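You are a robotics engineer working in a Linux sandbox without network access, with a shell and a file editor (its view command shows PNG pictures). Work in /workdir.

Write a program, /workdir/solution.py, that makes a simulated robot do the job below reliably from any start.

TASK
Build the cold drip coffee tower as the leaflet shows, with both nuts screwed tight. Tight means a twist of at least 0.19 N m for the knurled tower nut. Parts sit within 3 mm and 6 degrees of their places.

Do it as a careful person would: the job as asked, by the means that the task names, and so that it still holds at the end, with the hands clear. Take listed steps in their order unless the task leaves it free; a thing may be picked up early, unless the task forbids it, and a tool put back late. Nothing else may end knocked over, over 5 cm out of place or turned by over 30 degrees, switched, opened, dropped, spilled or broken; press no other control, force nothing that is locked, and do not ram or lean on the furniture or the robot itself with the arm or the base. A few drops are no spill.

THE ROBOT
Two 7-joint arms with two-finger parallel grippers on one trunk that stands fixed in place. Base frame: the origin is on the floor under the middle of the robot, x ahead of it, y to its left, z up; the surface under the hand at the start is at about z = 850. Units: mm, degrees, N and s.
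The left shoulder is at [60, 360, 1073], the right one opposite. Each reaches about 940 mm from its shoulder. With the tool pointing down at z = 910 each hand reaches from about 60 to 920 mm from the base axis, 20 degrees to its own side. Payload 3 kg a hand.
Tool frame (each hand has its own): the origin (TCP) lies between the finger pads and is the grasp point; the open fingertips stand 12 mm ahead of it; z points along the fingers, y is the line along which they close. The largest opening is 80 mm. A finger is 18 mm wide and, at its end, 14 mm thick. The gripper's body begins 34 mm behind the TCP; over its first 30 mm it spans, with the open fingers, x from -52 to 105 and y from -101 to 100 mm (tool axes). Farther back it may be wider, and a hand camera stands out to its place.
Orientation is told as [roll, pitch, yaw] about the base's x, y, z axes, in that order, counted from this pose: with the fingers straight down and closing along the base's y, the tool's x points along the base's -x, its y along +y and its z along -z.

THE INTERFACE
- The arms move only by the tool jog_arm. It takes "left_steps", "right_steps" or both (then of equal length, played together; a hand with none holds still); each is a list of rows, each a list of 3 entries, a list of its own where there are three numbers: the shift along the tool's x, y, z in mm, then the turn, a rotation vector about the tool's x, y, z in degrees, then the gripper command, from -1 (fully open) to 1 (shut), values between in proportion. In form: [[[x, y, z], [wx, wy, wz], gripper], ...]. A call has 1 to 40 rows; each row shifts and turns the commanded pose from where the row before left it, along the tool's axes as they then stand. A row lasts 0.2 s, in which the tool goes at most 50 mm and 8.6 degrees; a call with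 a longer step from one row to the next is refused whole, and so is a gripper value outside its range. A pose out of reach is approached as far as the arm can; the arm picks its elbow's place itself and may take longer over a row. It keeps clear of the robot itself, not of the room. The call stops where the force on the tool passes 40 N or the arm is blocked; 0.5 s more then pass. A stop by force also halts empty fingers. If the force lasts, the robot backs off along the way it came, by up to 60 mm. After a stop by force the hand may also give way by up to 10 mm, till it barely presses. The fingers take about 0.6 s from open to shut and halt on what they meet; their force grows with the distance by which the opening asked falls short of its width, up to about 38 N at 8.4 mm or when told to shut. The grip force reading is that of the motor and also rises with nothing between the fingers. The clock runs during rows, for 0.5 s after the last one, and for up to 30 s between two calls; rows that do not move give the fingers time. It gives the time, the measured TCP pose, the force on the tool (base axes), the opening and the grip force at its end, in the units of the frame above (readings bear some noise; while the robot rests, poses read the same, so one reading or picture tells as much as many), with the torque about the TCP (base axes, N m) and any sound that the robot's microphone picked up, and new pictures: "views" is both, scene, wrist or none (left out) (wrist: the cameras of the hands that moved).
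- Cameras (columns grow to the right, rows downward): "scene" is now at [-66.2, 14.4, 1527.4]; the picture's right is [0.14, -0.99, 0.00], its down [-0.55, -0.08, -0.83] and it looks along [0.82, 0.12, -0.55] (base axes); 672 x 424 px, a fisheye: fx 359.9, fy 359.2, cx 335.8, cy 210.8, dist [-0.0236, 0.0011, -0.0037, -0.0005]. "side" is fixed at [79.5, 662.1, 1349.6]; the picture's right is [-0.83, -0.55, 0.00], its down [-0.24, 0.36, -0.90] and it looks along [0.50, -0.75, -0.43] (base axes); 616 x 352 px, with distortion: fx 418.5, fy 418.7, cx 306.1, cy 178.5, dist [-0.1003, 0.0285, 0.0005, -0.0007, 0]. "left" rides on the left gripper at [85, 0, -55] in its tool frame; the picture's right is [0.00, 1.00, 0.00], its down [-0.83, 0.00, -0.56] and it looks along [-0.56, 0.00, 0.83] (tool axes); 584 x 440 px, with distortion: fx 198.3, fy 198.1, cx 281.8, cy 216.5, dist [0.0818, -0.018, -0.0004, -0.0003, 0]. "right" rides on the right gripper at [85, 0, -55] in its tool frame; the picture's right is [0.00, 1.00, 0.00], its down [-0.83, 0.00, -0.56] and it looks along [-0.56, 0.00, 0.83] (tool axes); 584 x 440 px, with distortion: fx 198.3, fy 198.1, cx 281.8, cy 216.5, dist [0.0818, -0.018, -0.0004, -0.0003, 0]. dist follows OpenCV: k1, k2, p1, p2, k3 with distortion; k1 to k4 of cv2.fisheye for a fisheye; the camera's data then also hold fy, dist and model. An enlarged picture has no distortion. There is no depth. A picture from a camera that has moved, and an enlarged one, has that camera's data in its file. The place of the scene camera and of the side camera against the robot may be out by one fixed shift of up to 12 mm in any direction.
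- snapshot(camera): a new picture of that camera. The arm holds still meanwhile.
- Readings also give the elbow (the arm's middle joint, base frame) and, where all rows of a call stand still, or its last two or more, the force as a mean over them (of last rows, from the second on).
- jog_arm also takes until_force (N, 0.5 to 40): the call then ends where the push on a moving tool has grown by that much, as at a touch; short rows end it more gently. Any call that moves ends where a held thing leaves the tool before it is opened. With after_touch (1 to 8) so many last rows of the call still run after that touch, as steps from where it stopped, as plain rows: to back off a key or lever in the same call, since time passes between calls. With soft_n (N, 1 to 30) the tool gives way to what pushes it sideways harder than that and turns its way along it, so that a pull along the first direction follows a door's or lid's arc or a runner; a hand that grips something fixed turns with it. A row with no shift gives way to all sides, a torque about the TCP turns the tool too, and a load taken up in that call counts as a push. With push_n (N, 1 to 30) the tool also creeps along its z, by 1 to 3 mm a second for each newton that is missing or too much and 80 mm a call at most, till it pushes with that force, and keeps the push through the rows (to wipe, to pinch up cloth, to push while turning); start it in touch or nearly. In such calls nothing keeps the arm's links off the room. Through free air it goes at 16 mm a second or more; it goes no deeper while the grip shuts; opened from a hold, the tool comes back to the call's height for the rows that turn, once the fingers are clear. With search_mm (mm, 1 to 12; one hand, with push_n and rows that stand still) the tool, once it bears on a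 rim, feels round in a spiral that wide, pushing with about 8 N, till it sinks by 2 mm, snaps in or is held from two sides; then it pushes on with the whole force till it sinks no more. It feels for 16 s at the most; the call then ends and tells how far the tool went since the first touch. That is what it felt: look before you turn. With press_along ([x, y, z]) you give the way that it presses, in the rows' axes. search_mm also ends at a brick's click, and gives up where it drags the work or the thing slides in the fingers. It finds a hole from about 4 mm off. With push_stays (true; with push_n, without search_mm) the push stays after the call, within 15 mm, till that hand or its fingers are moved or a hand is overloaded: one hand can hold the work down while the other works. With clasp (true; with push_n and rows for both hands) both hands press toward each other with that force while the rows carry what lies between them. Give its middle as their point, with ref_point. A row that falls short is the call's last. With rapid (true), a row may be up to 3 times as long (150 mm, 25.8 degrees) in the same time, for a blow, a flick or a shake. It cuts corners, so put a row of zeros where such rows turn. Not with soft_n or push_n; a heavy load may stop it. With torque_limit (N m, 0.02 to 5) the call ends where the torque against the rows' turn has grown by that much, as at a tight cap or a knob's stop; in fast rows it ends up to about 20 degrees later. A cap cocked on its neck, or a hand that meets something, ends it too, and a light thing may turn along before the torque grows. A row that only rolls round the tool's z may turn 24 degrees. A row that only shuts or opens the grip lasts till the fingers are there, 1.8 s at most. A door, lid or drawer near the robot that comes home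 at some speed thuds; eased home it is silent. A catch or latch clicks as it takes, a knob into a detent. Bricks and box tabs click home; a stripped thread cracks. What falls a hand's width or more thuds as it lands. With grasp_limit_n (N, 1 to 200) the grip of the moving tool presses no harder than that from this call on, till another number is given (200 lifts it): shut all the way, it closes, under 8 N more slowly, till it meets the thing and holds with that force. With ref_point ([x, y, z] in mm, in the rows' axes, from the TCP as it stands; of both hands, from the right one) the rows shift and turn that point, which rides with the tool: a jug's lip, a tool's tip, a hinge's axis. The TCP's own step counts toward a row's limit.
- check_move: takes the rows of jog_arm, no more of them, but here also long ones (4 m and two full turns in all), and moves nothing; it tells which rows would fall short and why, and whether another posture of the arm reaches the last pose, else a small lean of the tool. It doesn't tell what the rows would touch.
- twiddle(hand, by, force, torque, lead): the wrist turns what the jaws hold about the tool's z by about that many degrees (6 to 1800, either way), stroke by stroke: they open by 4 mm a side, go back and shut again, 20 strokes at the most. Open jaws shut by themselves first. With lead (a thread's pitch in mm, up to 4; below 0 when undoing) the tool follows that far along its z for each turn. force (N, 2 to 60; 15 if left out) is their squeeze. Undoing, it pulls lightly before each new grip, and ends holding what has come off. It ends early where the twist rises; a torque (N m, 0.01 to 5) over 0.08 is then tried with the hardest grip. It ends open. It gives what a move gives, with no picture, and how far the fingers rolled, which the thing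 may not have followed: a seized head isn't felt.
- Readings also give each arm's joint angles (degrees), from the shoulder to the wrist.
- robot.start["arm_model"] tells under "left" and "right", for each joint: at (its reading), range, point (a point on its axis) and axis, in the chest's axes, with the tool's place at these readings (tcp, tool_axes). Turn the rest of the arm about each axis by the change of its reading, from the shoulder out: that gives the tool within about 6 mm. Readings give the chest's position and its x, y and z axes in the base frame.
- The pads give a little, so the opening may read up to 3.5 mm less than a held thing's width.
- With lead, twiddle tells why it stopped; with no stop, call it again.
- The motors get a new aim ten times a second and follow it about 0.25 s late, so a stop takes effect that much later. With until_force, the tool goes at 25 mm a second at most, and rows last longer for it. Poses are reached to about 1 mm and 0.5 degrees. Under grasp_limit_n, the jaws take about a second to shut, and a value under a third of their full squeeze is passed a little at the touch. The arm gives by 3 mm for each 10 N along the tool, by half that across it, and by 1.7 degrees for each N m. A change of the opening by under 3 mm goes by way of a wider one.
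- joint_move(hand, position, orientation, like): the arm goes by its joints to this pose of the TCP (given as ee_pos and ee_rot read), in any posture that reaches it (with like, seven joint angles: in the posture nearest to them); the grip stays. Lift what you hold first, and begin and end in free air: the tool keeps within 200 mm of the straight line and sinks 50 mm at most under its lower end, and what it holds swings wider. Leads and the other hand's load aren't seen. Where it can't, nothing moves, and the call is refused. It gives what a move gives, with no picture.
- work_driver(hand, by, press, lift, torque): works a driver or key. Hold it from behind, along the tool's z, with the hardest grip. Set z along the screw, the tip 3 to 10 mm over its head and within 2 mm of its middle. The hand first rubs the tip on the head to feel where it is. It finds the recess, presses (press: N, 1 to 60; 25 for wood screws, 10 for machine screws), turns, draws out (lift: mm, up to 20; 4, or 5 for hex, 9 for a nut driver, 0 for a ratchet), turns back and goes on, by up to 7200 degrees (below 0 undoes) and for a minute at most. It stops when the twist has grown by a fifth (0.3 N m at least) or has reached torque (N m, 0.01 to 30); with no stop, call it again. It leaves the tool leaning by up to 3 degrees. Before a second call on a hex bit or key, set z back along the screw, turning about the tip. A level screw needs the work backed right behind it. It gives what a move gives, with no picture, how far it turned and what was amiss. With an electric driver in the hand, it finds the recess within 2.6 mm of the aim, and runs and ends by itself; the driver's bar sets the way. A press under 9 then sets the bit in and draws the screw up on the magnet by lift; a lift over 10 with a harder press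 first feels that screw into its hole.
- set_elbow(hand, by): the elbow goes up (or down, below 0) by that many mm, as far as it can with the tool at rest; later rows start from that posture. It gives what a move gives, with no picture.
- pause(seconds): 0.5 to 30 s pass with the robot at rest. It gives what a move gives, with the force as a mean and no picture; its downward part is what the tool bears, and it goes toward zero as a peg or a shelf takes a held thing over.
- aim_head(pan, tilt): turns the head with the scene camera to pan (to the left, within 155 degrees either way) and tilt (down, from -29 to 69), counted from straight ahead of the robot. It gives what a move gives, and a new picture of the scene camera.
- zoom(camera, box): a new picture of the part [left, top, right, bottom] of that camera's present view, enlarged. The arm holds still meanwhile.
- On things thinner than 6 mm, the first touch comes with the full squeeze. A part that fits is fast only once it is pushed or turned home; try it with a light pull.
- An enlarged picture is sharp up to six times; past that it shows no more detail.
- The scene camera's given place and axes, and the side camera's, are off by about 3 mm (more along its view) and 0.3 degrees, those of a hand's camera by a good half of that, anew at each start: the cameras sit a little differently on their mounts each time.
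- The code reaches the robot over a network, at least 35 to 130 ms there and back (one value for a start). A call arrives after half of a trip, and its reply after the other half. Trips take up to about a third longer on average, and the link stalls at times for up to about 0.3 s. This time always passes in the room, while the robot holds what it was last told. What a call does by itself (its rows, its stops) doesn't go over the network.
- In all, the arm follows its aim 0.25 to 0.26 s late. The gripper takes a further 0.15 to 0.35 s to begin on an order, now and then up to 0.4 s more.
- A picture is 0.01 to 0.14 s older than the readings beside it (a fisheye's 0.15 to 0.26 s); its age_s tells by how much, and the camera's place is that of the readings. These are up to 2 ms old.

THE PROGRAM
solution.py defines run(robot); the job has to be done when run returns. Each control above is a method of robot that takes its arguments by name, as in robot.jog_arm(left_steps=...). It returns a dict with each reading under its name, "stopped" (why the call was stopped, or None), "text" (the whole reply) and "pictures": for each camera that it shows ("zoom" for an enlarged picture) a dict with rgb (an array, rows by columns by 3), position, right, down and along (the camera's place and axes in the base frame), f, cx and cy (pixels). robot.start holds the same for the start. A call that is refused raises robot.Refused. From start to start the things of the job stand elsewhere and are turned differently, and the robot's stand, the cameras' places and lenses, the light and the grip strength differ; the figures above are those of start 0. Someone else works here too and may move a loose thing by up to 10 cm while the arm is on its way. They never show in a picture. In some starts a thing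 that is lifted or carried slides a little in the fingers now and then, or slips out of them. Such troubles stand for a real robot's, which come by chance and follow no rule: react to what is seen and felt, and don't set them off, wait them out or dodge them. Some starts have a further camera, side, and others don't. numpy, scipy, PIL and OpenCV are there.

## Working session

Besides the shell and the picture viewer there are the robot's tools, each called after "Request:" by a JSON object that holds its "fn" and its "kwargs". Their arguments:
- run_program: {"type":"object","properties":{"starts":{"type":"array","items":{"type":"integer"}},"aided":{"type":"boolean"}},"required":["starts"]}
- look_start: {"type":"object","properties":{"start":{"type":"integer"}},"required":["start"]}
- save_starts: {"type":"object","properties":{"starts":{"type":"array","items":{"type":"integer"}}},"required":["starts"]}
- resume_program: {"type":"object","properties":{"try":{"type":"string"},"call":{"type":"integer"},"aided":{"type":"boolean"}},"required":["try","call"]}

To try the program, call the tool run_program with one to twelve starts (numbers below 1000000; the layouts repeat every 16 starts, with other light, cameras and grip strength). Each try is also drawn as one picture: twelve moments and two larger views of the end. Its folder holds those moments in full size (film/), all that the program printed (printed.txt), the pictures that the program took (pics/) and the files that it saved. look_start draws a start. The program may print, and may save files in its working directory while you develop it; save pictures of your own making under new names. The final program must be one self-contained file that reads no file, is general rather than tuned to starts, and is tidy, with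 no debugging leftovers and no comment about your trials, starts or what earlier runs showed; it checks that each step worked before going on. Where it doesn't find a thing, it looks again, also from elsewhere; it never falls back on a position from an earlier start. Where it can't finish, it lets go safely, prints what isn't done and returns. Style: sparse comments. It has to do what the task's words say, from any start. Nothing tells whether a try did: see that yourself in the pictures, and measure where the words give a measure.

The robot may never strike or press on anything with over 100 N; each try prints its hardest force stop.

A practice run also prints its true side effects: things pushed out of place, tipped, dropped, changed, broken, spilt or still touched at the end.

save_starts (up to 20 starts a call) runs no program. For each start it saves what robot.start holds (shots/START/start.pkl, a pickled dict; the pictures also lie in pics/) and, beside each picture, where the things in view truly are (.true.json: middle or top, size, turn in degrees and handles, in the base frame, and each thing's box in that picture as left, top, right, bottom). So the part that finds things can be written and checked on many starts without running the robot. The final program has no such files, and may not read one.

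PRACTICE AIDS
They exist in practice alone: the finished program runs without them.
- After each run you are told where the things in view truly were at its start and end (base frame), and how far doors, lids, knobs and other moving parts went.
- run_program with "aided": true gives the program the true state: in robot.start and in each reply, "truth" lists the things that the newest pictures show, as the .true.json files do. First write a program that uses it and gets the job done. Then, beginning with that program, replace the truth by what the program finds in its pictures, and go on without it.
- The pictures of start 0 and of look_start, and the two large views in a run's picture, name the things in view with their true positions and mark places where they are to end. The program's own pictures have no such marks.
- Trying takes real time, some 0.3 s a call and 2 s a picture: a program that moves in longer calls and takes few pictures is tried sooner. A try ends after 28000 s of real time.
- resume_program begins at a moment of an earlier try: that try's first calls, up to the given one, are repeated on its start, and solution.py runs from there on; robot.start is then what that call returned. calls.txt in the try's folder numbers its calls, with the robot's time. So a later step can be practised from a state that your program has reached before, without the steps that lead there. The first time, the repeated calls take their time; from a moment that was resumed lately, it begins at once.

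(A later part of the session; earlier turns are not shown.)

```bash
cd /workdir; cat src/40_vision.py src/45_find.py
```

```text
# ---------------------------------------------------------------- pictures

# Ranges of lightness, warmth and greenness (log units, against the counter).
TONES = {'black': ((-4, -0.6), (-0.06, 0.2), (-0.09, 0.11)), 'steel': ((-1.25, 0.5), (0.035, 0.17), (-0.04, 0.06)),
         'cream': ((-0.4, 0.8), (0.09, 0.25), (0, 0.1)), 'glass': ((-1, 0.2), (-0.22, 0.08), (0.085, 0.3)),
         'walnut': ((-2.2, -0.4), (0.28, 0.85), (-0.2, 0.03)), 'beech': ((-0.9, 0.4), (0.45, 0.88), (0.09, 0.3)),
         'brass': ((-3, 0.6), (0.7, 4), (0.33, 3)), 'red': ((-2.2, 0.1), (0.7, 2), (-1.2, -0.25)),
         'tray': ((-1.4, -0.05), (-0.13, -0.025), (0.02, 0.085)), 'shade': ((-4, -0.85), (-0.7, -0.09), (-0.2, 0.4)),
         'name plate': ((-4, 1), (0.45, 4), (-1, 3)),
         'counter': ((-0.8, 0.6), (-0.06, 0.045), (-0.035, 0.04)), 'sink': ((-1.3, -0.22), (0.05, 0.3), (-0.02, 0.12))}


def hues(rgb):
    r, g, b = np.moveaxis(np.log(cv2.GaussianBlur(rgb.astype('f'), (0, 0), 0.8) + 4), -1, 0)
    return np.dstack([(r + g + b) / 3, r - b, 2 * g - r - b])


def sample(image, uv):
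    """The image at the pixels uv (..., 2); zero outside."""
    flat = np.zeros((-(-uv[..., 0].size // 1024) * 1024 or 1024, 2), 'f')
    flat[:uv[..., 0].size] = uv.reshape(-1, 2)
    values = cv2.remap(image, flat.reshape(-1, 1024, 2), None, cv2.INTER_LINEAR)
    return values.reshape(len(flat), *image.shape[2:])[:uv[..., 0].size].reshape(uv.shape[:-1] + image.shape[2:])


class View:
    """A picture without distortion, with its camera's pose and the hand that is in it."""

    def __init__(self, rgb, camera, f, centre, tool, width, cast):
        self.rgb, self.camera, self.f, self.centre = rgb, camera, f, np.array(centre)
        self.tool, self.width, self.cast = tool, width, cast
        self.cache = {}

    @property
    def eye(self):
        return self.camera[:3, 3]

    def project(self, points):
        p = (points - self.eye) @ self.camera[:3, :3]
        return p[..., :2] / np.maximum(p[..., 2:], 1) * self.f + self.centre

    def scale(self, point):
        """Pixels per mm there."""
        return self.f / max((point - self.eye) @ self.camera[:3, 2], 20)

    def sees(self, points):
        """Which points are in the picture and not behind the hand."""
        shown = sample(self.filled, self.project(points)) > 0
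        eye = apply(inv(self.tool), self.eye)
        rays = apply(inv(self.tool), points[shown]) - eye + 1e-9
        free = np.ones(len(rays), bool)
        for low, high in hand_boxes(self.width)[:7]:
            a, b = (low - eye) / rays, (high - eye) / rays
            enter, leave = np.minimum(a, b).max(1), np.maximum(a, b).min(1)
            free &= (enter > leave) | (enter > 0.995) | (leave < 0)
        shown[shown] = free
        return shown

    @cached_property
    def filled(self):
        return cv2.erode(cv2.dilate(self.rgb.any(2).astype('B'), np.ones((5, 5))), np.ones((11, 11)), borderValue=0)

    @cached_property
    def tones(self):
        colour = hues(self.rgb)
        colour -= np.float32([np.percentile(colour[self.filled > 0][::7, 0], 80), *self.cast])
        colour = cv2.GaussianBlur(colour, (0, 0), 1.2)
        return {name: cv2.inRange(colour, *zip(*ranges)) // 255 for name, ranges in TONES.items()}

    @cached_property
    def edges(self):
        """Edge strength (0 to 1 whatever the contrast) times the cosine and sine of twice the edge's angle."""
        r, g, b = np.moveaxis(self.rgb.astype('f') / 100, -1, 0)
        xx = yy = xy = 0
        for channel, blur in (((r + g + b) / 3, 0.8), (0.8 * (r - b), 1.1), (0.8 * (2 * g - r - b), 1.3)):
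            dy, dx = np.gradient(cv2.GaussianBlur(channel, (0, 0), blur))
            xx, yy, xy = xx + dx * dx, yy + dy * dy, xy + dx * dy
        slope = np.sqrt(xx + yy)
        ridge = np.maximum(slope - 0.7 * cv2.GaussianBlur(slope, (0, 0), 2.5), 0)
        grain = np.percentile(slope[self.filled > 0][::7], 30)
        strength = self.filled * ridge / (cv2.dilate(ridge, np.ones((5, 5))) + 1.2 * grain + 1e-3)
        return (np.dstack([xx - yy, 2 * xy]) * (strength / (xx + yy + 1e-12))[..., None]).astype('f')

    def soft_edges(self, pixels):
        """The edges, blurred by that much, in thousandths."""
        level = int(np.clip(round(2 * np.log2(pixels)), 0, 8))
        if level not in self.cache:
            blur = 2 ** (level / 2)
            self.cache[level] = (1000 * blur * cv2.GaussianBlur(self.edges, (0, 0), blur)).astype(np.int16)
        return self.cache[level]


# ---------------------------------------------------------------- fitting shapes to pictures

FIXED = 0.01


def nudged(T, frame, twist):
    """T shifted and turned by the twist, about the frame's origin and along its axes."""
    return frame @ pose(twist[:3]) @ turn(twist[3:]) @ inv(frame) @ T


class Outline:
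    """A shape's edges as one view should show them."""

    def __init__(self, shape, T, view, step, screens=()):
        points, tangents = shape.edges(apply(inv(T), view.eye), step)
        points, tangents = apply(T, points), tangents @ T[:3, :3].T
        shown = view.sees(points)
        for other, at in screens:
            shown &= ~other.hides(apply(inv(at), points), apply(inv(at), view.eye))
        self.view, self.points, self.share = view, points[shown], shown.mean()
        self.uv = view.project(self.points)
        self.normals = unit(view.project(self.points + 0.1 * tangents[shown]) - self.uv)[:, ::-1] * (1, -1)
        nx, ny = self.normals.T
        self.doubled = np.column_stack([nx * nx - ny * ny, 2 * nx * ny]).astype('f')
        self.scale = view.scale(self.points.mean(0)) if shown.any() else 1

    def flow(self, frame):
        """Pixels moved (points by 2 by 6) per mm and degree of a twist."""
        axes = frame[:3, :3].T
        moves = np.concatenate([np.broadcast_to(axes, (len(self.points), 3, 3)),
                                np.radians(np.cross(axes, self.points[:, None] - frame[:3, 3]))], 1)
        return 10 * (self.view.project(self.points[:, None] + 0.1 * moves) - self.uv[:, None]).transpose(0, 2, 1)

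    def evidence(self, offsets):
        field = sample(self.view.edges, self.uv[:, None] + offsets[:, None] * self.normals[:, None])
        strength = norm(field) + 1e-6
        return strength * np.maximum((field * self.doubled[:, None]).sum(-1) / strength, 0) ** 4

    def support(self, slack=0.3):
        return self.evidence(np.linspace(-1, 1, 5) * (0.7 + slack * self.scale)).max(1, initial=0)


def outlines(shape, T, views, step, screens=()):
    middle = apply(T, shape.middle)
    near = [v for v in views if (np.abs(v.project(middle) - np.divide(v.rgb.shape[1::-1], 2))
                                 < np.divide(v.rgb.shape[1::-1], 2) + 1.5 * shape.size * v.scale(middle)).all()]
    return [o for o in (Outline(shape, T, v, step, screens) for v in near) if len(o.points) > 12]


def pull(lines, flows, reach, spread, offset):
    """The step of the unknowns that draws the outlines onto the edges within reach (mm)."""
    terms = []
    for line, flow in zip(lines, flows):
        width = max(reach * line.scale, 0.9)
        offsets = np.linspace(-3, 3, int(np.clip(6 * width, 11, 61))) * width
        terms.append((np.einsum('nk,nkj->nj', line.normals, flow), offsets, line.evidence(offsets) ** 2, width))
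    stiffness = np.diag(1 / np.square(spread))
    step = np.zeros(len(spread))
    for _ in range(5):
        A, b = stiffness.copy(), -stiffness @ offset
        for J, offsets, evidence, width in terms:
            weight = evidence * np.exp(-0.5 * ((offsets - (J @ step)[:, None]) / width) ** 2)
            target = weight @ offsets / (weight.sum(1) + 1e-9)
            trust = weight.max(1) / (weight.max(1) + 0.1) / (4 * width ** 2)
            A += (J.T * trust) @ J
            b += (J.T * trust) @ target
        step = np.linalg.solve(A, b)
    return step


def polish(shape, T, views, spread, frame=None, screens=(), reaches=(1.5, 0.8, 0.4, 0.2)):
    """The pose near T that fits best; spread is how far (mm and degrees along the frame's axes) T may be out."""
    frame = pose(apply(T, shape.middle)) if frame is None else frame
    twist = np.zeros(6)
    for reach in reaches:
        lines = outlines(shape, nudged(T, frame, twist), views, 1.2 + shape.size / 30, screens)
        twist += pull(lines, [line.flow(frame) for line in lines], reach, spread, twist)
    return nudged(T, frame, twist)


def seek(shape, T, views, spread, frame=None, screens=(), blurs=(2.5, 1.5, 0.8), tries=600):
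    """A wider search by ever closer random trials. Gives the pose and a rough measure of its fit."""
    frame = pose(apply(T, shape.middle)) if frame is None else frame
    random, twist, scatter, best = np.random.default_rng(0), np.zeros(6), np.array(spread, float), 0
    for blur in blurs:
        lines = outlines(shape, nudged(T, frame, twist), views, 3 + shape.size / 15, screens)
        if not lines:
            return T, 0
        flows = [line.flow(frame).reshape(-1, 6).T.astype('f') for line in lines]
        steps = np.zeros((1, 6))
        for _ in range(2):
            steps = np.vstack([steps, steps[random.integers(len(steps), size=tries // 2)]
                               + random.normal(size=(tries // 2, 6)) * scatter])
            fits = sum(sample(line.view.soft_edges(blur * line.scale),
                              line.uv.astype('f') + (steps.astype('f') @ flow).reshape(len(steps), -1, 2))
                       .reshape(len(steps), -1) @ line.doubled.ravel() for line, flow in zip(lines, flows))
            fits = fits / 1000 / sum(len(line.points) for line in lines)
            order = np.argsort(0.003 * (((twist + steps) / spread) ** 2).sum(1) - fits)[:6]
            steps, best, scatter = steps[order], fits[order[0]], 0.62 * scatter
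        twist += steps[0]
    return nudged(T, frame, twist), best


def edge_match(shape, T, views, screens=(), slack=0.3, needed=0.25):
    """How well the pictures bear out the shape's edges, of which at least the needed share should be in view."""
    lines = outlines(shape, T, views, 1.2 + shape.size / 30, screens)
    if not lines:
        return 0
    return np.concatenate([line.support(slack) for line in lines]).mean() * min(1, sum(o.share for o in lines) / needed)


def tone_match(shape, T, views):
    """How well the shape's silhouette is filled with its own colours, and its surroundings are free of them."""
    middle, skin, grain = apply(T, shape.middle), apply(T, shape.skin), (shape.size + 9) / 24
    canvas = (np.dstack(np.mgrid[:49, :49]) - 24) * grain
    brush = cv2.getStructuringElement(cv2.MORPH_ELLIPSE, (2 * int(1 + 4 / grain) + 1,) * 2)
    inside, around = [np.zeros(20)], [np.zeros(20)]
    for view in views:
        along = unit(middle - view.eye)
        across = np.linalg.svd(along[None])[2][1:]
        rays = skin - view.eye
        dots = rays @ across.T * norm(middle - view.eye) / np.maximum(rays @ along, 1)[:, None] / grain + 24.5
        mask = np.zeros((49, 49), 'B')
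        mask[tuple(np.clip(dots, 0, 48).astype(int).T)] = 1
        wide = cv2.dilate(mask, brush)
        mask, points = cv2.erode(wide, brush), middle + canvas @ across
        shown, own = view.sees(points), np.max([sample(view.tones[t], view.project(points)) for t in shape.tones], 0)
        inside.append(own[shown & (mask > 0)])
        around.append(own[shown & (wide > cv2.dilate(mask, np.ones((3, 3))))])
    return np.concatenate(inside).mean() * (1 - np.concatenate(around).mean())


def top_view(views, level):
    """Pictures taken from one place, joined into one that looks straight down."""
    eye, grain = views[0].eye, 0.9
    low, high = np.array([230, eye[1] - 520]), np.array([1130, eye[1] + 520])
    x, y = np.mgrid[high[0]:low[0]:-grain, high[1]:low[1]:-grain]
    ground, joined = np.dstack([x, y, np.full_like(x, level)]), np.zeros(x.shape + (3,), 'f')
    for view in sorted(views, key=lambda v: v.f):
        uv = view.project(ground).astype('f')
        inside = cv2.remap(view.filled, uv, None, cv2.INTER_NEAREST) > 0
        tile = cv2.remap(view.rgb.astype('f'), uv, None, cv2.INTER_LINEAR) + 0.01
        shared = inside & (joined[..., 1] > 0)
        gain = np.median(joined[shared] / tile[shared]) if shared.sum() > 200 else 1
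        joined[inside] = gain * tile[inside]
    camera = pose(eye, np.column_stack([-Y, -X, -Z]))
    return View(np.ceil(joined.clip(0, 255)).astype('B'), camera, (eye[2] - level) / grain, (high - eye[:2])[::-1] / grain, views[0].tool,
                views[0].width, views[0].cast)


def counter_cast(views):
    """Warmth and greenness of the counter: the commonest colour among the light pixels."""
    pixels = []
    for view in views:
        colour = cv2.blur(hues(view.rgb), (5, 5))[view.filled > 0][::11]
        pixels.append(colour[colour[:, 0] > np.percentile(colour[:, 0], 55), 1:])
    pixels = np.vstack(pixels)
    counts = np.histogram2d(*pixels.T, bins=120, range=[(-0.6, 0.6)] * 2)[0]
    cast = np.array(np.unravel_index(cv2.GaussianBlur(counts, (0, 0), 1.5).argmax(), counts.shape)) / 100 - 0.595
    return np.median(pixels[norm(pixels - cast) < 0.04], 0)


# ---------------------------------------------------------------- finding the parts

def ground_grid(low, high, level, grain=3):
    x, y = np.mgrid[low[0]:high[0]:grain, low[1]:high[1]:grain]
    return np.dstack([x, y, np.full(x.shape, level)]).astype(float)


def tone_map(views, tones, ground):
    """The share of the views that show one of these colours at each point."""
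    votes, seen = 0, 0
    for view in views:
        shown, uv = view.sees(ground), view.project(ground)
        votes, seen = votes + shown * np.max([sample(view.tones[t], uv) for t in tones], 0), seen + shown
    return (votes / np.maximum(seen, min(2, len(views)))).astype('f')


def resting(shape, rot, point):
    """The pose with that rotation whose middle is over the point and whose lowest spot is level with it."""
    return pose(point - np.r_[apply(rot, shape.middle)[:2], apply(rot, shape.skin)[:, 2].min()]) @ rot


def sightings(shape, rots, share, ground, count):
    """Places where the colour map looks like the shape's footprint: for each, poses from likely to unlikely."""
    grain = norm(ground[1, 0] - ground[0, 0])
    half, maps = int((shape.size + 18) / grain), []
    for rot in rots:
        mask = np.zeros((2 * half + 1,) * 2, 'f')
        mask[tuple(np.rint(apply(rot, shape.skin - shape.middle)[:, :2] / grain).astype(int).T + half)] = 1
        mask = cv2.morphologyEx(mask, cv2.MORPH_CLOSE, np.ones((3, 3)))
        around = cv2.dilate(mask, np.ones((11, 11))) - cv2.dilate(mask, np.ones((3, 3)))
        maps.append(cv2.filter2D(share ** 2, -1, mask / mask.sum() - around / around.sum()))
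    maps = np.array(maps)
    best = maps.max(0)
    tops = (best == cv2.dilate(best, np.ones((11, 11)))) & (best > 0.12)
    for top in np.argwhere(tops)[np.argsort(-best[tops])[:count]]:
        window = tuple(slice(max(i - 4, 0), i + 5) for i in top)
        scores, points = maps[(..., *window)].reshape(len(rots), -1), ground[window].reshape(-1, 3)
        yield [resting(shape, rots[i], points[scores[i].argmax()]) for i in np.argsort(-scores.max(1))]


def merit(shape, T, views, screens=()):
    return edge_match(shape, T, views, screens) * np.sqrt(tone_match(shape, T, views))


def settle(shape, guesses, views, spread, screens=(), trusted=1):
    """The best fit that the guesses lead to, the first few also without a wide search: its merit and pose."""
    frames = [T @ pose(shape.middle) for T in guesses]
    rough = [(*seek(shape, T, views, spread, frame, screens), frame) for T, frame in zip(guesses, frames)]
    fine = [polish(shape, T, views, spread, frame, screens, (0.8, 0.4, 0.2))
            for T, _, frame in sorted(rough, key=lambda fit: -fit[1])[:3]]
    fine += [polish(shape, T, views, spread, frame, screens) for T, frame in zip(guesses[:trusted], frames)]
    return max(((merit(shape, T, views, screens), T) for T in fine), key=lambda fit: fit[0])


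def find_knob(T, views, screens=()):
    """The valve's pose, spun to where its knob shows, and how clearly it does."""
    spins = [T @ turn(angle * Z) for angle in range(0, 360, 8)]
    screens = (*screens, (VALVE_BODY, T))
    scores = [edge_match(KNOB, S @ KNOB_PLACE, views, screens, 1) * tone_match(KNOB, S @ KNOB_PLACE, views) for S in spins]
    T = spins[np.argmax(scores)]
    knob = polish(KNOB, T @ KNOB_PLACE, views, (FIXED,) * 5 + (4,), T, screens)
    return knob @ inv(KNOB_PLACE), max(scores)


def fit_loose(kind, guesses, views, floors, screens=(), slack=4):
    """The pose of a part that lies about, and how sure that is (about 1 for a clear sighting)."""
    shape = VALVE_BODY if kind.shape is VALVE else kind.shape
    tilt = 0.1 if shape is BASE else min(14, 70 * slack / shape.size)
    spin = 1.5 * slack if kind.period == 180 else FIXED
    close = slack < 3
    score, T = settle(shape, guesses, views, (slack, slack, slack, tilt, tilt, spin), screens, close)
    if len(views) == 1:  # one picture tells little about the distance
        ray = apply(T, shape.middle) - views[0].eye
        T = pose(ray * apply(guesses[0] - T, shape.middle)[2] / ray[2]) @ T
    flats = [about(apply(S, shape.middle), align(S[:3, 2] * np.sign(S[2, 2]), Z)) @ S
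             for S in (*guesses[:close], T) if abs(S[2, 2]) > 0.96 and not kind.period]
    flats = [shift(z=gap) @ S for S in flats for gap in floors - apply(S, shape.skin)[:, 2].min() if abs(gap) < 6]
    if flats:
        fit = settle(shape, flats, views, (2, 2, 0.4, 0.1, 0.1, FIXED), screens, len(flats))
        if fit[0] > (0.7 if len(floors) == 1 else 0.92) * score:
            score, T = fit
    if kind.shape is VALVE and score > 0.4 * kind.usual:
        spun, clarity = find_knob(T, views, screens)
        T = spun if clarity > 0.06 else T
    return score / kind.usual, T


def candidates(kind, views, ground, count, screens=(), fallen=False):
    """Possible poses of that kind of part over the ground grid, each with how sure it is."""
    shape = VALVE_BODY if kind.shape is VALVE else kind.shape
    found = []
    for tilt in kind.leans if fallen else (0,):
        stride = 360 if tilt % 180 == 0 else 50 if shape.size < 20 or tilt < 30 else 20
        spins = range(0, 180, 10) if kind.period == 180 else range(0, 345, stride)
        rots = [turn(spin * Z) @ turn(tilt * Y) for spin in spins]
        heights = apply(rots[0], shape.solids[0][0].skin)[:, 2] - apply(rots[0], shape.skin)[:, 2].min()
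        foot = 0 if shape is BASE else 12 if kind.period == 180 else TRAY / 2
        height = 30 if shape.tones == ['glass'] else np.percentile(heights, 70)
        share = tone_map(views, shape.tones[:2], ground + (foot + height) * Z)
        for guesses in sightings(shape, rots, share, ground + foot * Z, count):
            found.append(fit_loose(kind, guesses[:7 if tilt else 2], views, ground[0, 0, 2] + [0, TRAY], screens,
                                   6 if shape.size > 40 else 4))
    return found


def overlap(a, b):
    """Whether much of either part lies within the other's bounds."""
    for one, other in ((a, b), (b, a)):
        points, (low, high) = apply(inv(one.pose), other.skin), one.kind.shape.solids[0][0].bounds
        if ((points > low - 1) & (points < high + (1, 1, 10))).all(1).mean() > 0.35:
            return True
    return False


def possible(part, known):
    """Whether there is room for the part there, given the known parts, of which the base is the first."""
    skin, tower = part.skin, [p for p in known if p.seat is not None]
    own = apply(inv(known[0].pose), skin)
    sunk = (np.abs(own) < (82, 47, DECK - 3)).all(1) | (own[:, 2] < -5)
    touching = cKDTree(np.vstack([p.skin for p in tower])).query(skin)[0] < 3.2
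    return sunk.mean() < 0.05 and touching.mean() < 0.55 and not any(overlap(part, p) for p in known if p not in tower)


def identify(kinds, views, grounds, known, screens=()):
    """As many of the listed kinds of part as the views show, apart from the known parts."""
    offers, found = [], {}
    for fallen in (False, True):
        for kind in dict.fromkeys(kinds):
            sure = sum(part.kind is kind and score > 0.75 and lean(part.pose) < 6 for part, score in found.items())
            if sure < kinds.count(kind):
                count = 7 if kind.shape in (NUT, COLUMN) else 4 if kind.shape.tones == ['glass'] else 3
                offers += [(score * (0.92 if fallen else 1), Part(kind, T)) for ground in grounds for score, T
                           in candidates(kind, views, ground, count if ground is grounds[0] else 1, screens, fallen)]
        found = {}
        for score, part in sorted(offers, key=lambda offer: -offer[0]):
            if (score > 0.52 and sum(p.kind is part.kind for p in found) < kinds.count(part.kind)
                    and possible(part, [*known, *found])):
                found[part] = score
    return list(found)


def name_plate_shows(T, views):
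    """The most brass that any view shows where the name plate should be."""
    points = apply(T, NAME_PLATE)
    facing = [v for v in views if unit(v.eye - points[0]) @ T[:3, 1] < -0.2 and v.sees(points).mean() > 0.8]
    shares = [sample(v.tones['name plate'], v.project(points)).mean() for v in facing]
    return np.mean(shares) if shares else 0.35


class Terrain:
    """The heights of the trays, and of whatever else is on the counter but is not one of the parts."""

    def __init__(self, views, ground, parts):
        self.ground, self.level = ground, ground[0, 0, 2]
        covered = np.zeros(ground.shape[:2], 'B')
        for part in parts:
            cv2.fillConvexPoly(covered, cv2.convexHull(self.cells(part.skin)[:, ::-1].astype(np.int32)), 1)
        self.heights = np.zeros(covered.shape, 'f')
        tray = (tone_map(views, ['tray'], ground + TRAY * Z) > 0.55).astype('B')
        tray = cv2.morphologyEx(cv2.morphologyEx(tray, cv2.MORPH_OPEN, np.ones((4, 4))), cv2.MORPH_CLOSE, np.ones((9, 9)))
        for contour in cv2.findContours(tray, cv2.RETR_EXTERNAL, cv2.CHAIN_APPROX_SIMPLE)[0]:
            if cv2.contourArea(contour) > 1500:
                box = np.rint(cv2.boxPoints(cv2.minAreaRect(contour))).astype(np.int32)
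                cv2.fillConvexPoly(self.heights, box, TRAY)
                for ends in sorted(zip(box, np.roll(box, 1, 0)), key=lambda side: norm(side[0] - side[1]))[:2]:
                    cv2.line(self.heights, *ends, 2 * TRAY, 2)
        for part in parts:
            if part.kind.shape in (DARK_SHELF, PALE_SHELF):
                self.heights[tuple(self.cells(apply(part.pose, SHELF_RESTS)).T)] = part.middle[2] - self.level
            elif part.kind.shape is COLUMN and abs(part.pose[2, 2]) > 0.9:
                self.heights[tuple(self.cells(part.middle[None])[0])] = PEG_TOP
        self.other, standing = np.zeros(covered.shape, 'f'), cv2.dilate(covered, np.ones((7, 7))) == 0
        standing &= (self.heights == 0) & (cv2.blur(tone_map(views, ['sink'], ground), (15, 15)) < 0.5)
        self.bare = (tone_map(views, ['counter', 'tray'], ground) > 0.25) | (self.heights == TRAY)
        for height in (10, 30, 60, 100, 150):
            standing &= tone_map(views, ['counter', 'tray'], ground + 0.6 * height * Z) < 0.1
            self.other[cv2.morphologyEx(standing.astype('B'), cv2.MORPH_OPEN, np.ones((7, 7))) > 0] = height

    def cells(self, points):
        index = np.rint((points - self.ground[0, 0])[:, :2] / norm(self.ground[1, 0] - self.ground[0, 0]))
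        return np.clip(index, 0, np.subtract(self.ground.shape[:2], 1)).astype(int)

    def floors(self, part):
        """The heights of what lies under and right beside the part."""
        near = norm((self.ground - part.middle)[..., :2]) < part.kind.shape.radius + 5
        return self.level + np.unique(self.heights[near])

    @cached_property
    def relief(self):
        return as_balls((self.ground + self.heights[..., None] * Z)[self.heights > 0])

    @cached_property
    def clutter(self):
        walls = [self.ground[(self.other >= h) & (cv2.erode(self.other, np.ones((3, 3))) < h + 15)] + h * Z
                 for h in range(10, 150, 15)]
        return as_balls(thinned(np.vstack(walls), 12))

    @cached_property
    def backdrop(self):
        """The leaning leaflet (the widest thing at the back), the tall things beside it and the wall behind them."""
        xs, ys = self.ground[:, 0, 0], self.ground[0, :, 1]
        things = cv2.morphologyEx(((self.other > 0) & (xs[:, None] > 650)).astype('B'), cv2.MORPH_CLOSE, np.ones((1, 11)))
        things[-1, :3] = 1
        _, labels, stats, _ = cv2.connectedComponentsWithStats(things)
        leaflet = labels == 1 + stats[1:, cv2.CC_STAT_WIDTH].argmax()
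        feet = np.where(leaflet, xs[:, None], np.inf).min(0)
        wall = np.median(feet[leaflet.any(0)]) + 105
        fronts = np.where((self.other > 100) & ~leaflet & (xs[:, None] > wall - 165), xs[:, None], np.inf).min(0)
        balls = []
        for y, height in itertools.product(range(-800, 801, 24), range(10, 640, 24)):
            near = np.abs(ys - y) < 15
            x = min((feet[near] + height / 2).min(initial=wall), fronts[near].min(initial=wall) if height < 250 else wall)
            balls += [(deeper + 15, y, self.level + height, 17) for deeper in np.arange(x, wall + 1, 40)]
        return np.array(balls)

    def free_spots(self, radius, parts, wish, count):
        """Flat, bare places with room around them, each with its cost; wish gives a cost for any point."""
        free = self.bare & (cv2.dilate(self.heights, np.ones((3, 3))) == self.heights)
        free[:np.argmax(self.heights.any(1))] = False
        empty = np.ones(free.shape, 'B')
        for part in parts:
            empty[tuple(self.cells(part.skin).T)] = 0
        edge, room = (3 * cv2.distanceTransform(mask.astype('B'), cv2.DIST_L2, 5) - radius for mask in (free, empty))
        cost = np.where((edge > 12) & (room > 22), wish(self.ground) + np.maximum(80 - room, 0) / 10, np.inf)
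        spots = []
        while len(spots) < count and np.isfinite(cost).any():
            index = np.unravel_index(cost.argmin(), cost.shape)
            spots.append((self.ground[index] + self.heights[index] * Z, cost[index]))
            cost[norm(self.ground - self.ground[index]) < 70] = np.inf
        return spots

    def even(self, points):
        cells = tuple(self.cells(points).T)
        return np.ptp(self.heights[cells]) == 0 and not self.other[cells].any()
```

```bash
cd /workdir; cat src/50_arm.py src/60_plan.py
```

```text
# ---------------------------------------------------------------- one arm

class Arm:
    def __init__(self, robot, readings, side):
        self.robot, self.readings, self.side = robot, readings, side
        self.chain, self.lens = Chain(robot.start, side), robot.start['pictures'][side]
        self.outward = -self.chain.inward
        self.mount, self.cast = CAMERA_MOUNT, (0, 0)
        self.opening, self.aim = 80, self.tool
        self.load = self.hold = None  # the part in the hand, and its pose in the tool frame
        self.lost = None
        self.home = shift(360, 480 * self.outward, 1290) @ DOWN
        self.home_joints = self.chain.postures(self.home[None], (0,))[1][0]

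    @property
    def tool(self):
        angles = self.readings[self.side + '_ee_rot']
        return pose(self.readings[self.side + '_ee_pos'], Rotation.from_euler('xyz', angles, True).as_matrix()) @ DOWN

    @property
    def joints(self):
        return np.array(self.readings[self.side + '_joint angles'])

    @property
    def width(self):
        return self.readings[self.side + '_width']

    @property
    def support(self):
        """The upward force on the tool."""
        return self.readings[self.side + '_ft_force'][2]

    @property
    def twist(self):
        """The torque on the tool about the vertical."""
        return self.readings[self.side + '_ft_torque'][2]

    def call(self, control, aim=None, **arguments):
        reply = getattr(self.robot, control)(**arguments)
        self.readings.update(reply)
        self.aim = self.tool if aim is None or reply['stopped'] or norm((aim - self.tool)[:3, 3]) > 4 else aim
        if self.load and self.opening == 0 and (self.width < 4 or 'left the tool' in str(reply['stopped'])):
            self.load.pose = self.tool @ self.hold
            self.lost, self.load = self.load, None
            raise Trouble(f'the {self.lost.kind.name} slipped out of the fingers')
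        return reply

    def move(self, *legs, **options):
        """Goes straight to each (pose, mm per row) in turn. Gives the reason if it was stopped."""
        poses = [self.aim]
        for goal, stride in legs:
            start = poses[-1]
            count = 1 + int(max(norm(goal[:3, 3] - start[:3, 3]) / stride, norm(rotvec(inv(start) @ goal)) / 6))
            poses += [blend(start, goal, (i + 1) / count) for i in range(count)]
        steps = [inv(a) @ b for a, b in itertools.pairwise(poses)]
        rows = [[step[:3, 3].round(4).tolist(), rotvec(step).round(4).tolist(), 1 - self.opening / 40] for step in steps]
        for i in range(0, len(rows), 40):
            reply = self.call('jog_arm', poses[:i + 41][-1], **{self.side + '_steps': rows[i:i + 40]}, **options)
            if reply['stopped']:
                break
        return reply['stopped']

    def reach(self, goal):
        """A short move that ends more exactly than rows do."""
        now = self.joints[None]
        self.swing(goal, self.chain.solve(now, self.chain.forward(now)[0] @ inv(self.tool) @ goal)[0][0], 0)

    def glide(self, goal):
        """Keeps to the straight line more closely than rows do."""
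        start, count = self.aim, 1 + int(norm((goal - self.aim)[:3, 3]) / 18)
        for i in range(count):
            self.reach(blend(start, goal, (i + 1) / count))

    def lower(self, goal, heights, free):
        """Steps down to these heights over the goal. Gives whether nothing came in the way."""
        for height in heights:
            self.reach(shift(z=height) @ goal)
            if self.support - free + 3 * (self.tool[2, 3] - goal[2, 3] - height) > 5 and self.support - free > 1.5:
                return False
        return True

    def rise(self, height):
        self.move((shift(z=min(height, 12)) @ self.aim, 6), (shift(z=height) @ self.aim, 22))

    def grip(self, opening):
        self.opening = float(np.clip(opening, 0, 80))
        self.move((self.aim, 1))

    def feels(self, width):
        """Whether something of that width is between the fingers."""
        opening = self.opening
        self.grip(0)
        found = abs(self.width - width) < 3
        self.grip(opening)
        return found

    def swing(self, goal, joints, splits=2):
        angles = Rotation.from_matrix((goal @ DOWN)[:3, :3]).as_euler('xyz', True)
        try:
            stopped = self.call('joint_move', goal, hand=self.side, position=goal[:3, 3].tolist(),
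                                orientation=angles.tolist(), like=joints.tolist())['stopped']
        except self.robot.Refused as refusal:
            if not splits:
                raise Blocked(f'the {self.side} arm cannot go there: {refusal}') from None
            halfway = (self.joints + joints) / 2
            self.swing(self.chain.forward(halfway[None])[0][0], halfway, splits - 1)
            return self.swing(goal, joints, splits - 1)
        if stopped:
            raise Trouble(f'the {self.side} arm was stopped: {stopped}')

    def look(self, points):
        """A list with an enlarged picture of the points; empty if they are out of view."""
        lens, camera = self.lens, self.tool @ self.mount
        ahead = apply(inv(camera), points)
        xy = ahead[:, :2] / np.maximum(ahead[:, 2:], 1)
        xy /= np.maximum(1, norm(xy)[:, None] / 1.7)
        r2 = norm(xy)[:, None] ** 2
        uv = xy * (1 + lens['dist'][0] * r2 + lens['dist'][1] * r2 ** 2) * lens['f'] + (lens['cx'], lens['cy'])
        size = np.array(lens['rgb'].shape[1::-1])
        low, high = np.clip([uv.min(0), uv.max(0)], 0, size)
        if (high - low).min() < 10:
            return []
        pad = np.maximum(size / 6 - (high - low), 0) / 2
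        box = np.clip([low - pad, high + pad], 0, size).ravel()
        picture = self.robot.zoom(camera=self.side, box=box.tolist())['pictures']['zoom']
        return [View(picture['rgb'], camera, picture['f'], (picture['cx'], picture['cy']), self.tool, self.width, self.cast)]

    def look_at(self, point, radius):
        return self.look(point + radius * np.vstack([circle(8), Z, -Z, circle(8)[:, [0, 2, 1]], circle(8)[:, [2, 0, 1]]]))


# ---------------------------------------------------------------- choosing grips and ways

SPINS = np.array([turn(angle * Z) for angle in range(0, 360, 15)])
STAND_OFF = 80
STROKE = 100  # how far a slanted hand turns a nut at a time
TRUNK = np.array([(-70, 0, z, 140) for z in range(700, 1700, 100)], float)


def crowding(gap, least, ample):
    """A cost that is small for an ample gap and endless below the least one."""
    return np.where(gap < least, np.inf, (ample / np.maximum(gap, least)) ** 2)


def within(balls, point, radius):
    return balls[norm(balls[:, :2] - point[:2]) < radius + balls[:, 3]]


def slant_cost(tools):
    slant = 180 - lean(tools)
    return np.where(slant > 86, np.inf, (slant / 40) ** 2)


@dataclass(eq=False)
class Target:
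    """Where a part may be let go: on the tower, or, with a tilt, on a free spot."""
    pose: np.ndarray
    depth: float = 0  # how far it slides in
    fall: float = 0  # how far above its seat it is let go
    support: Part = None
    tilt: float = None
    cost: float = 0

    def tools(self, shape, grasp):
        if self.tilt is None:
            return shift(z=self.fall) @ self.pose @ SPINS @ grasp
        return self.pose @ SPINS @ resting(shape, turn(self.tilt * grasp[:3, 1]), np.zeros(3)) @ grasp

    def spin_costs(self, kind):
        if self.tilt is not None or not kind.period:
            return np.zeros(len(SPINS))
        return np.where(np.arange(0, 360, 15) % kind.period, 7 if kind.shape is VALVE else np.inf, 0)


@dataclass
class Grip:
    arm: Arm
    part: Part
    grasp: np.ndarray  # the tool's pose in the part's frame
    width: float
    joints: np.ndarray  # the posture at the stand-off


class Planner:
    """Judges poses and ways against the scene as it is known now."""

    def __init__(self, arms, parts, terrain, tried, parked=False):
        self.arms, self.parts, self.terrain, self.parked = arms, parts, terrain, parked
        self.tried = tried  # arms and tool poses that came to nothing
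        self.level = terrain.level if terrain else COUNTER
        self.top = max([self.level + ROD_TOP] + [p.skin[:, 2].max() for p in parts if p.seat is not None])
        self.balls, self.bulk = cache(self.balls), cache(self.bulk)

    def balls(self, *without):
        return as_balls(np.vstack([np.empty((0, 3))] + [p.skin for p in self.parts if p not in without]))

    def bulk(self, arm, without):
        """Coarse balls for all that the arm has to keep away from."""
        other = next(a for a in self.arms if a is not arm)
        tool, joints = (other.home, other.home_joints) if self.parked else (other.tool, other.joints)
        links = [as_balls(np.linspace(a[0], b[0], 6), radius + 20) for a, b, radius in other.chain.links(joints[None])]
        return np.vstack([as_balls(thinned(self.balls(without)[:, :3], 14), 4), TRUNK, *links,
                          as_balls(apply(tool, [(10, 0, -85)]), 145), *([self.terrain.backdrop] if self.terrain else [])])

    def opening(self, width):
        return min(80, width + 15)

    def lift(self, part):
        """How far the part is lifted straight up."""
        on_tower = any(p.seat is not None and norm(p.skin[:, :2] - part.middle[:2]).min() < 15 for p in self.parts)
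        return max(50, (self.top + 25 if on_tower else self.level + 125) - part.skin[:, 2].min())

    def hand_cost(self, tools, opening, ways, close, others):
        """The cost of the hand's clearance at each tool pose, and on the ways that start there."""
        boxes, cost, spot = hand_boxes(opening), slant_cost(tools), tools[0, :3, 3]
        extremes = np.vstack([corners(*box) for box in boxes])
        floor = (tools[:, 2, :3] @ extremes.T).min(1) + tools[:, 2, 3] - self.level
        cost += crowding(floor, 1.2, 1.2)
        relief = np.vstack([within(self.terrain.relief, spot, 70), within(self.terrain.relief, spot, 170)[::7]])
        for balls, least, ample in ((close, 0.7, 0.7), (relief, 1, 3), (within(others, spot, 330), 2.5, 8),
                                    (within(self.terrain.backdrop, spot, 400), 6, 18)):
            todo = np.isfinite(cost)
            cost[todo] += crowding(np.min([hand_gap(T[todo], boxes, balls) for T in (tools, *ways)], 0), least, ample)
        todo = np.isfinite(cost)
        cost[todo] += 0.5 * np.maximum(0, 18 - hand_gap(tools[todo], boxes, within(self.terrain.clutter, spot, 330)))
        body = (tools[:, 2, :3] @ extremes[48:].T).min(1) + tools[:, 2, 3] - self.level
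        return cost + crowding(body, 6, 14)

    def posture_cost(self, arm, part, cost, tools, ways):
        """Adds the cost of the best posture for each tool pose; gives also its joints at the first way's end."""
        total, joints = np.full(len(tools), np.inf), np.zeros((len(tools), 7))
        if not np.isfinite(cost).any():
            return total, joints
        index, first = arm.chain.postures(tools[np.isfinite(cost)])
        index = np.flatnonzero(np.isfinite(cost))[index]
        cost = cost + (np.minimum(0, tools[:, 1, 3] * arm.outward + 100) / 130) ** 2
        for tried in (T for other, T in self.tried if other is arm):
            miss = inv(tried) @ tools
            cost += (2 + 16 * np.exp(-(norm(rotvec(miss)) / 50) ** 2)) * (norm(miss[:, :3, 3]) < 35)
        cost, q = cost[index], first
        for goals in (tools, *ways[::-1]):
            if not len(index):
                return total, joints
            q, reached = arm.chain.solve(first, goals[index])
            cost = cost + np.where(reached, 0, np.inf) + crowding(arm.chain.slack(q), 8, 12)
            cost += crowding(arm.chain.arm_gap(q, self.bulk(arm, part), self.level + 20), 8, 18)
            good = np.isfinite(cost)
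            index, first, q, cost = index[good], first[good], q[good], cost[good]
        cost += np.abs(q - arm.joints).sum(1) / 400 + (q[:, 2] / 70) ** 2
        order = np.argsort(-cost)
        total[index[order]], joints[index[order]] = cost[order], q[order]
        return total, joints

    def pick_costs(self, arms, part, grasps, width):
        tools = part.pose @ grasps
        ways = [tools @ shift(z=-back) for back in (15, 40, STAND_OFF)] + [shift(z=50) @ tools]
        cost = self.hand_cost(tools, self.opening(width), ways, as_balls(part.skin), self.balls(part))
        todo = np.isfinite(cost)
        cost[todo] += crowding(hand_gap(tools[todo], hand_boxes(width + 3), as_balls(part.skin)), 0.9, 0)
        if part.kind.period == 180:
            cost += crowding(np.abs(grasps[:, 1, 1]), 0.75, 0)
        ways = [tools @ shift(z=-STAND_OFF), shift(z=self.lift(part)) @ tools]
        return [self.posture_cost(arm, part, cost, tools, ways) for arm in arms]

    def entry(self, target):
        """How far above the target a part arrives."""
        return self.top + 28 - target.pose[2, 3] - target.fall if target.tilt is None else 120

    def place_costs(self, arms, part, grasp, width, target):
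        tools = target.tools(part.kind.shape, grasp)
        close = [target.support] if target.support and target.support.kind.shape is not BASE else []
        cost = self.hand_cost(tools, self.opening(width) - 6, [shift(z=40) @ tools],
                              as_balls(close[0].skin if close else np.empty((0, 3))), self.balls(part, *close))
        if target.tilt is not None:
            others, skin = cKDTree(self.balls(part)[:, :2]), thinned(part.kind.shape.skin, 6)
            for i, T in enumerate(tools @ inv(grasp)):
                cost[i] += crowding(others.query(apply(T, skin)[:, :2])[0].min() * self.terrain.even(apply(T, skin)), 6, 12)
        sight = apply(grasp, CAMERA_MOUNT[:3, 3])
        cost += target.cost + (max(0, 35 - np.degrees(np.arccos(unit(sight)[2]))) / 12) ** 2 * (target.tilt is None)
        return [self.posture_cost(arm, part, cost, tools, [shift(z=self.entry(target)) @ tools]) for arm in arms]

    def best_grip(self, parts, targets):
        """The cheapest way to take one of the parts such that it can be let go at one of the targets."""
        kind, choices = parts[0].kind, []
        for part, (rank, (width, height)), pitch in itertools.product(parts, enumerate(kind.grips), range(-165, 181, 15)):
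            spin = heading(part.pose[2, :3]) if lean(part.pose) > 8 else 0
            grasp = turn(spin * Z) @ shift(z=height) @ turn(pitch * Y) @ DOWN @ shift(z=-3)
            pick = cache(lambda p=part, g=grasp, w=width: self.pick_costs(self.arms, p, SPINS @ g, w))
            least = 0.5 * rank + slant_cost(part.pose @ SPINS @ grasp).min()
            choices += [(least + t.cost + slant_cost(t.tools(kind.shape, grasp))[0], rank, part, grasp, width, pick, t)
                        for t in targets if np.isfinite(least)]
        best, grip, index = np.inf, None, np.arange(len(SPINS))
        for least, rank, part, grasp, width, pick, target in sorted(choices, key=lambda choice: choice[0]):
            if least + 2.5 >= best:
                break
            able = [(arm, *found) for arm, found in zip(self.arms, pick()) if np.isfinite(found[0]).any()]
            places = self.place_costs([arm for arm, *_ in able], part, grasp, width, target) if able else []
            for (arm, cost, joints), (onward, _) in zip(able, places):
                cost = cost + 0.5 * rank + (onward + target.spin_costs(kind)[index - index[:, None]]).min(1)
                if cost.min() < best:
                    best, grip = cost.min(), Grip(arm, part, SPINS[cost.argmin()] @ grasp, width, joints[cost.argmin()])
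        return grip

    def best_release(self, arm, width, targets):
        """For the part in the hand: the best target, the tool's pose there and the posture above it."""
        best, grasp = (np.inf,), inv(arm.hold)
        for target in targets:
            if target.cost > best[0]:
                continue
            cost, joints = self.place_costs([arm], arm.load, grasp, width, target)[0]
            cost += target.spin_costs(arm.load.kind)
            if cost.min() < best[0]:
                best = cost.min(), target, target.tools(arm.load.kind.shape, grasp)[cost.argmin()], joints[cost.argmin()]
        return best[1:]

    def turning_grip(self, nut):
        """A grip on the nut with room to turn it; a slanted one only if no upright hand gets there."""
        for pitch in (0, 20, -20, 35, -35):
            grasps = SPINS @ shift(z=17) @ turn(pitch * Y) @ DOWN
            tools, grips = nut.pose @ grasps, []
            ways = [shift(z=32) @ tools] + [nut.pose @ turn(a * STROKE * Z) @ grasps for a in (-0.5, -0.25, 0.25, 0.5)]
            room = self.hand_cost(tools, 40, ways, as_balls(nut.skin), self.balls(nut))
            for arm in self.arms:
                cost, joints = self.posture_cost(arm, nut, room, tools, ways)
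                grips.append((cost.min(), Grip(arm, nut, grasps[cost.argmin()], 2 * NUT.radius, joints[cost.argmin()])))
            cost, grip = min(grips, key=lambda option: option[0])
            if cost < np.inf:
                return grip
        raise Trouble('the nut is out of reach for turning')

    def clearance(self, arm, q):
        """The least gap round the arm, the hand and its load in each posture."""
        balls, tools = self.bulk(arm, arm.load), arm.chain.forward(q)[0]
        gap = np.minimum(hand_gap(tools, hand_boxes(arm.width), balls), arm.chain.arm_gap(q, balls, self.level + 20))
        points = corners((-50, -100, -50), (110, 100, -34)) if not arm.load else apply(
            arm.hold, thinned(arm.load.kind.shape.skin, 12))
        points = np.vstack([points, 12 * Z]) @ tools[:, :3, :3].transpose(0, 2, 1) + tools[:, None, :3, 3]
        if arm.load:
            distance, nearest = cKDTree(balls[:, :3]).query(points)
            gap = np.minimum(gap, (distance - balls[nearest, 3]).min(1))
        return np.minimum(gap, points[..., 2].min(1) - self.level - 30)

    def route(self, arm, goal):
        """Postures to pass through on the way to the goal posture."""
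        def shortfall(a, b):
            q = np.linspace(a, b, 3 + int(np.abs(a - b).max() / 3))
            tools = arm.chain.forward(q)[0]
            away = norm(tools[:, None, :3, 3] - ends[:, :3, 3])
            lack = np.minimum(35, (gaps - 2 + 0.12 * away).min(1)) - self.clearance(arm, q)
            low = np.minimum(self.level + 230, (ends[:, 2, 3] - 10 + 0.3 * (away - 60)).min(1)) - tools[:, 2, 3]
            far = tools[:, 0, 3] - max(680, ends[:, 0, 3].max() + 30)
            return max(0, lack.max(), low.max() / 4, far.max() / 4)

        direct = np.linspace(arm.joints, goal, 5)
        poses, nodes = arm.chain.forward(direct)[0], [arm.joints, goal, arm.home_joints]
        ends, gaps = poses[::4], self.clearance(arm, direct[::4])
        for up, back in ((60, 0), (150, 0), (150, 90), (200, 180)):
            lifted = poses.copy()
            lifted[:, :2, 3] += back * unit(arm.chain.points[0, :2] - poses[:, :2, 3])
            lifted[:, 2, 3] = np.maximum(poses[:, 2, 3] + 30, self.top + up)
            q, reached = arm.chain.solve(direct, lifted, 25)
            q = np.vstack([q[reached & (arm.chain.slack(q) > 5)], arm.chain.postures(lifted[::2], (0, 45))[1]])
            nodes += list(q[self.clearance(arm, q) > 15]) if len(q) else []
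        nodes, lacks = np.array(nodes), {}
        cost = np.abs(nodes[:, None] - nodes).max(2) + 30
        while True:
            onward, path = dijkstra(cost, indices=1, return_predecessors=True)[1], [0]
            while path[-1] != 1:
                path.append(onward[path[-1]])
            legs = list(itertools.pairwise(path))
            if all(leg in lacks for leg in legs):
                break
            for a, b in set(legs) - set(lacks):
                lacks[a, b] = lacks[b, a] = shortfall(nodes[a], nodes[b])
                cost[a, b] = cost[b, a] = cost[a, b] + 40 * lacks[a, b] + 5 * lacks[a, b] ** 2
        if max(lacks[leg] for leg in legs) > 15:
            raise Blocked(f'there is no free way for the {arm.side} arm')
        return nodes[path]

    def travel(self, arm, goal, joints):
        stops = np.vstack([np.linspace(a, b, 2 + int(np.abs(b - a)[:6].max() / 60))[1:]
                           for a, b in itertools.pairwise(self.route(arm, joints))])
        for q, T in zip(stops, [*arm.chain.forward(stops)[0][:-1], goal]):
            arm.swing(T, q)

    def vantages(self, arm, point, distance, count, spread):
        """Free poses and postures from which the camera sees the point, as different as the spread asks."""
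        tools = []
        for yaw, bearing, height in itertools.product(range(0, 360, 40), range(90, 271, 45), (55, 75)):
            out = apply(turn(bearing * Z) @ turn(-height * Y), X)
            rot = turn(yaw * Z) @ DOWN
            rot = align(apply(rot, unit((-0.35, 0, 1))), -out) @ rot
            tools.append(pose(point + distance * out / out[2] ** 0.7) @ rot @ pose(-arm.mount[:3, 3]))
        index, q = arm.chain.postures(np.array(tools), (0, 45))
        tools = np.array(tools)[index]
        good = (lean(tools) > 130) & (tools[:, 0, 3] < 800)
        good[good] = self.clearance(arm, q[good]) > 35 if good.any() else False
        tools, q, chosen = tools[good], q[good], []
        looks = np.hstack([2 * unit((tools @ arm.mount)[:, :3, 3] - point), spread * tools[:, :3, 0]])
        for _ in range(min(count, len(q))):
            novelty = norm(looks[:, None] - looks[chosen]).min(1, initial=9)
            chosen.append(np.argmax(novelty - np.abs(q - arm.joints)[:, :6].max(1) / 150
                                    - np.abs(q - arm.joints)[:, 6] / 600))
        return [(tools[i], q[i]) for i in sorted(chosen, key=lambda i: q[i, 6])]
```

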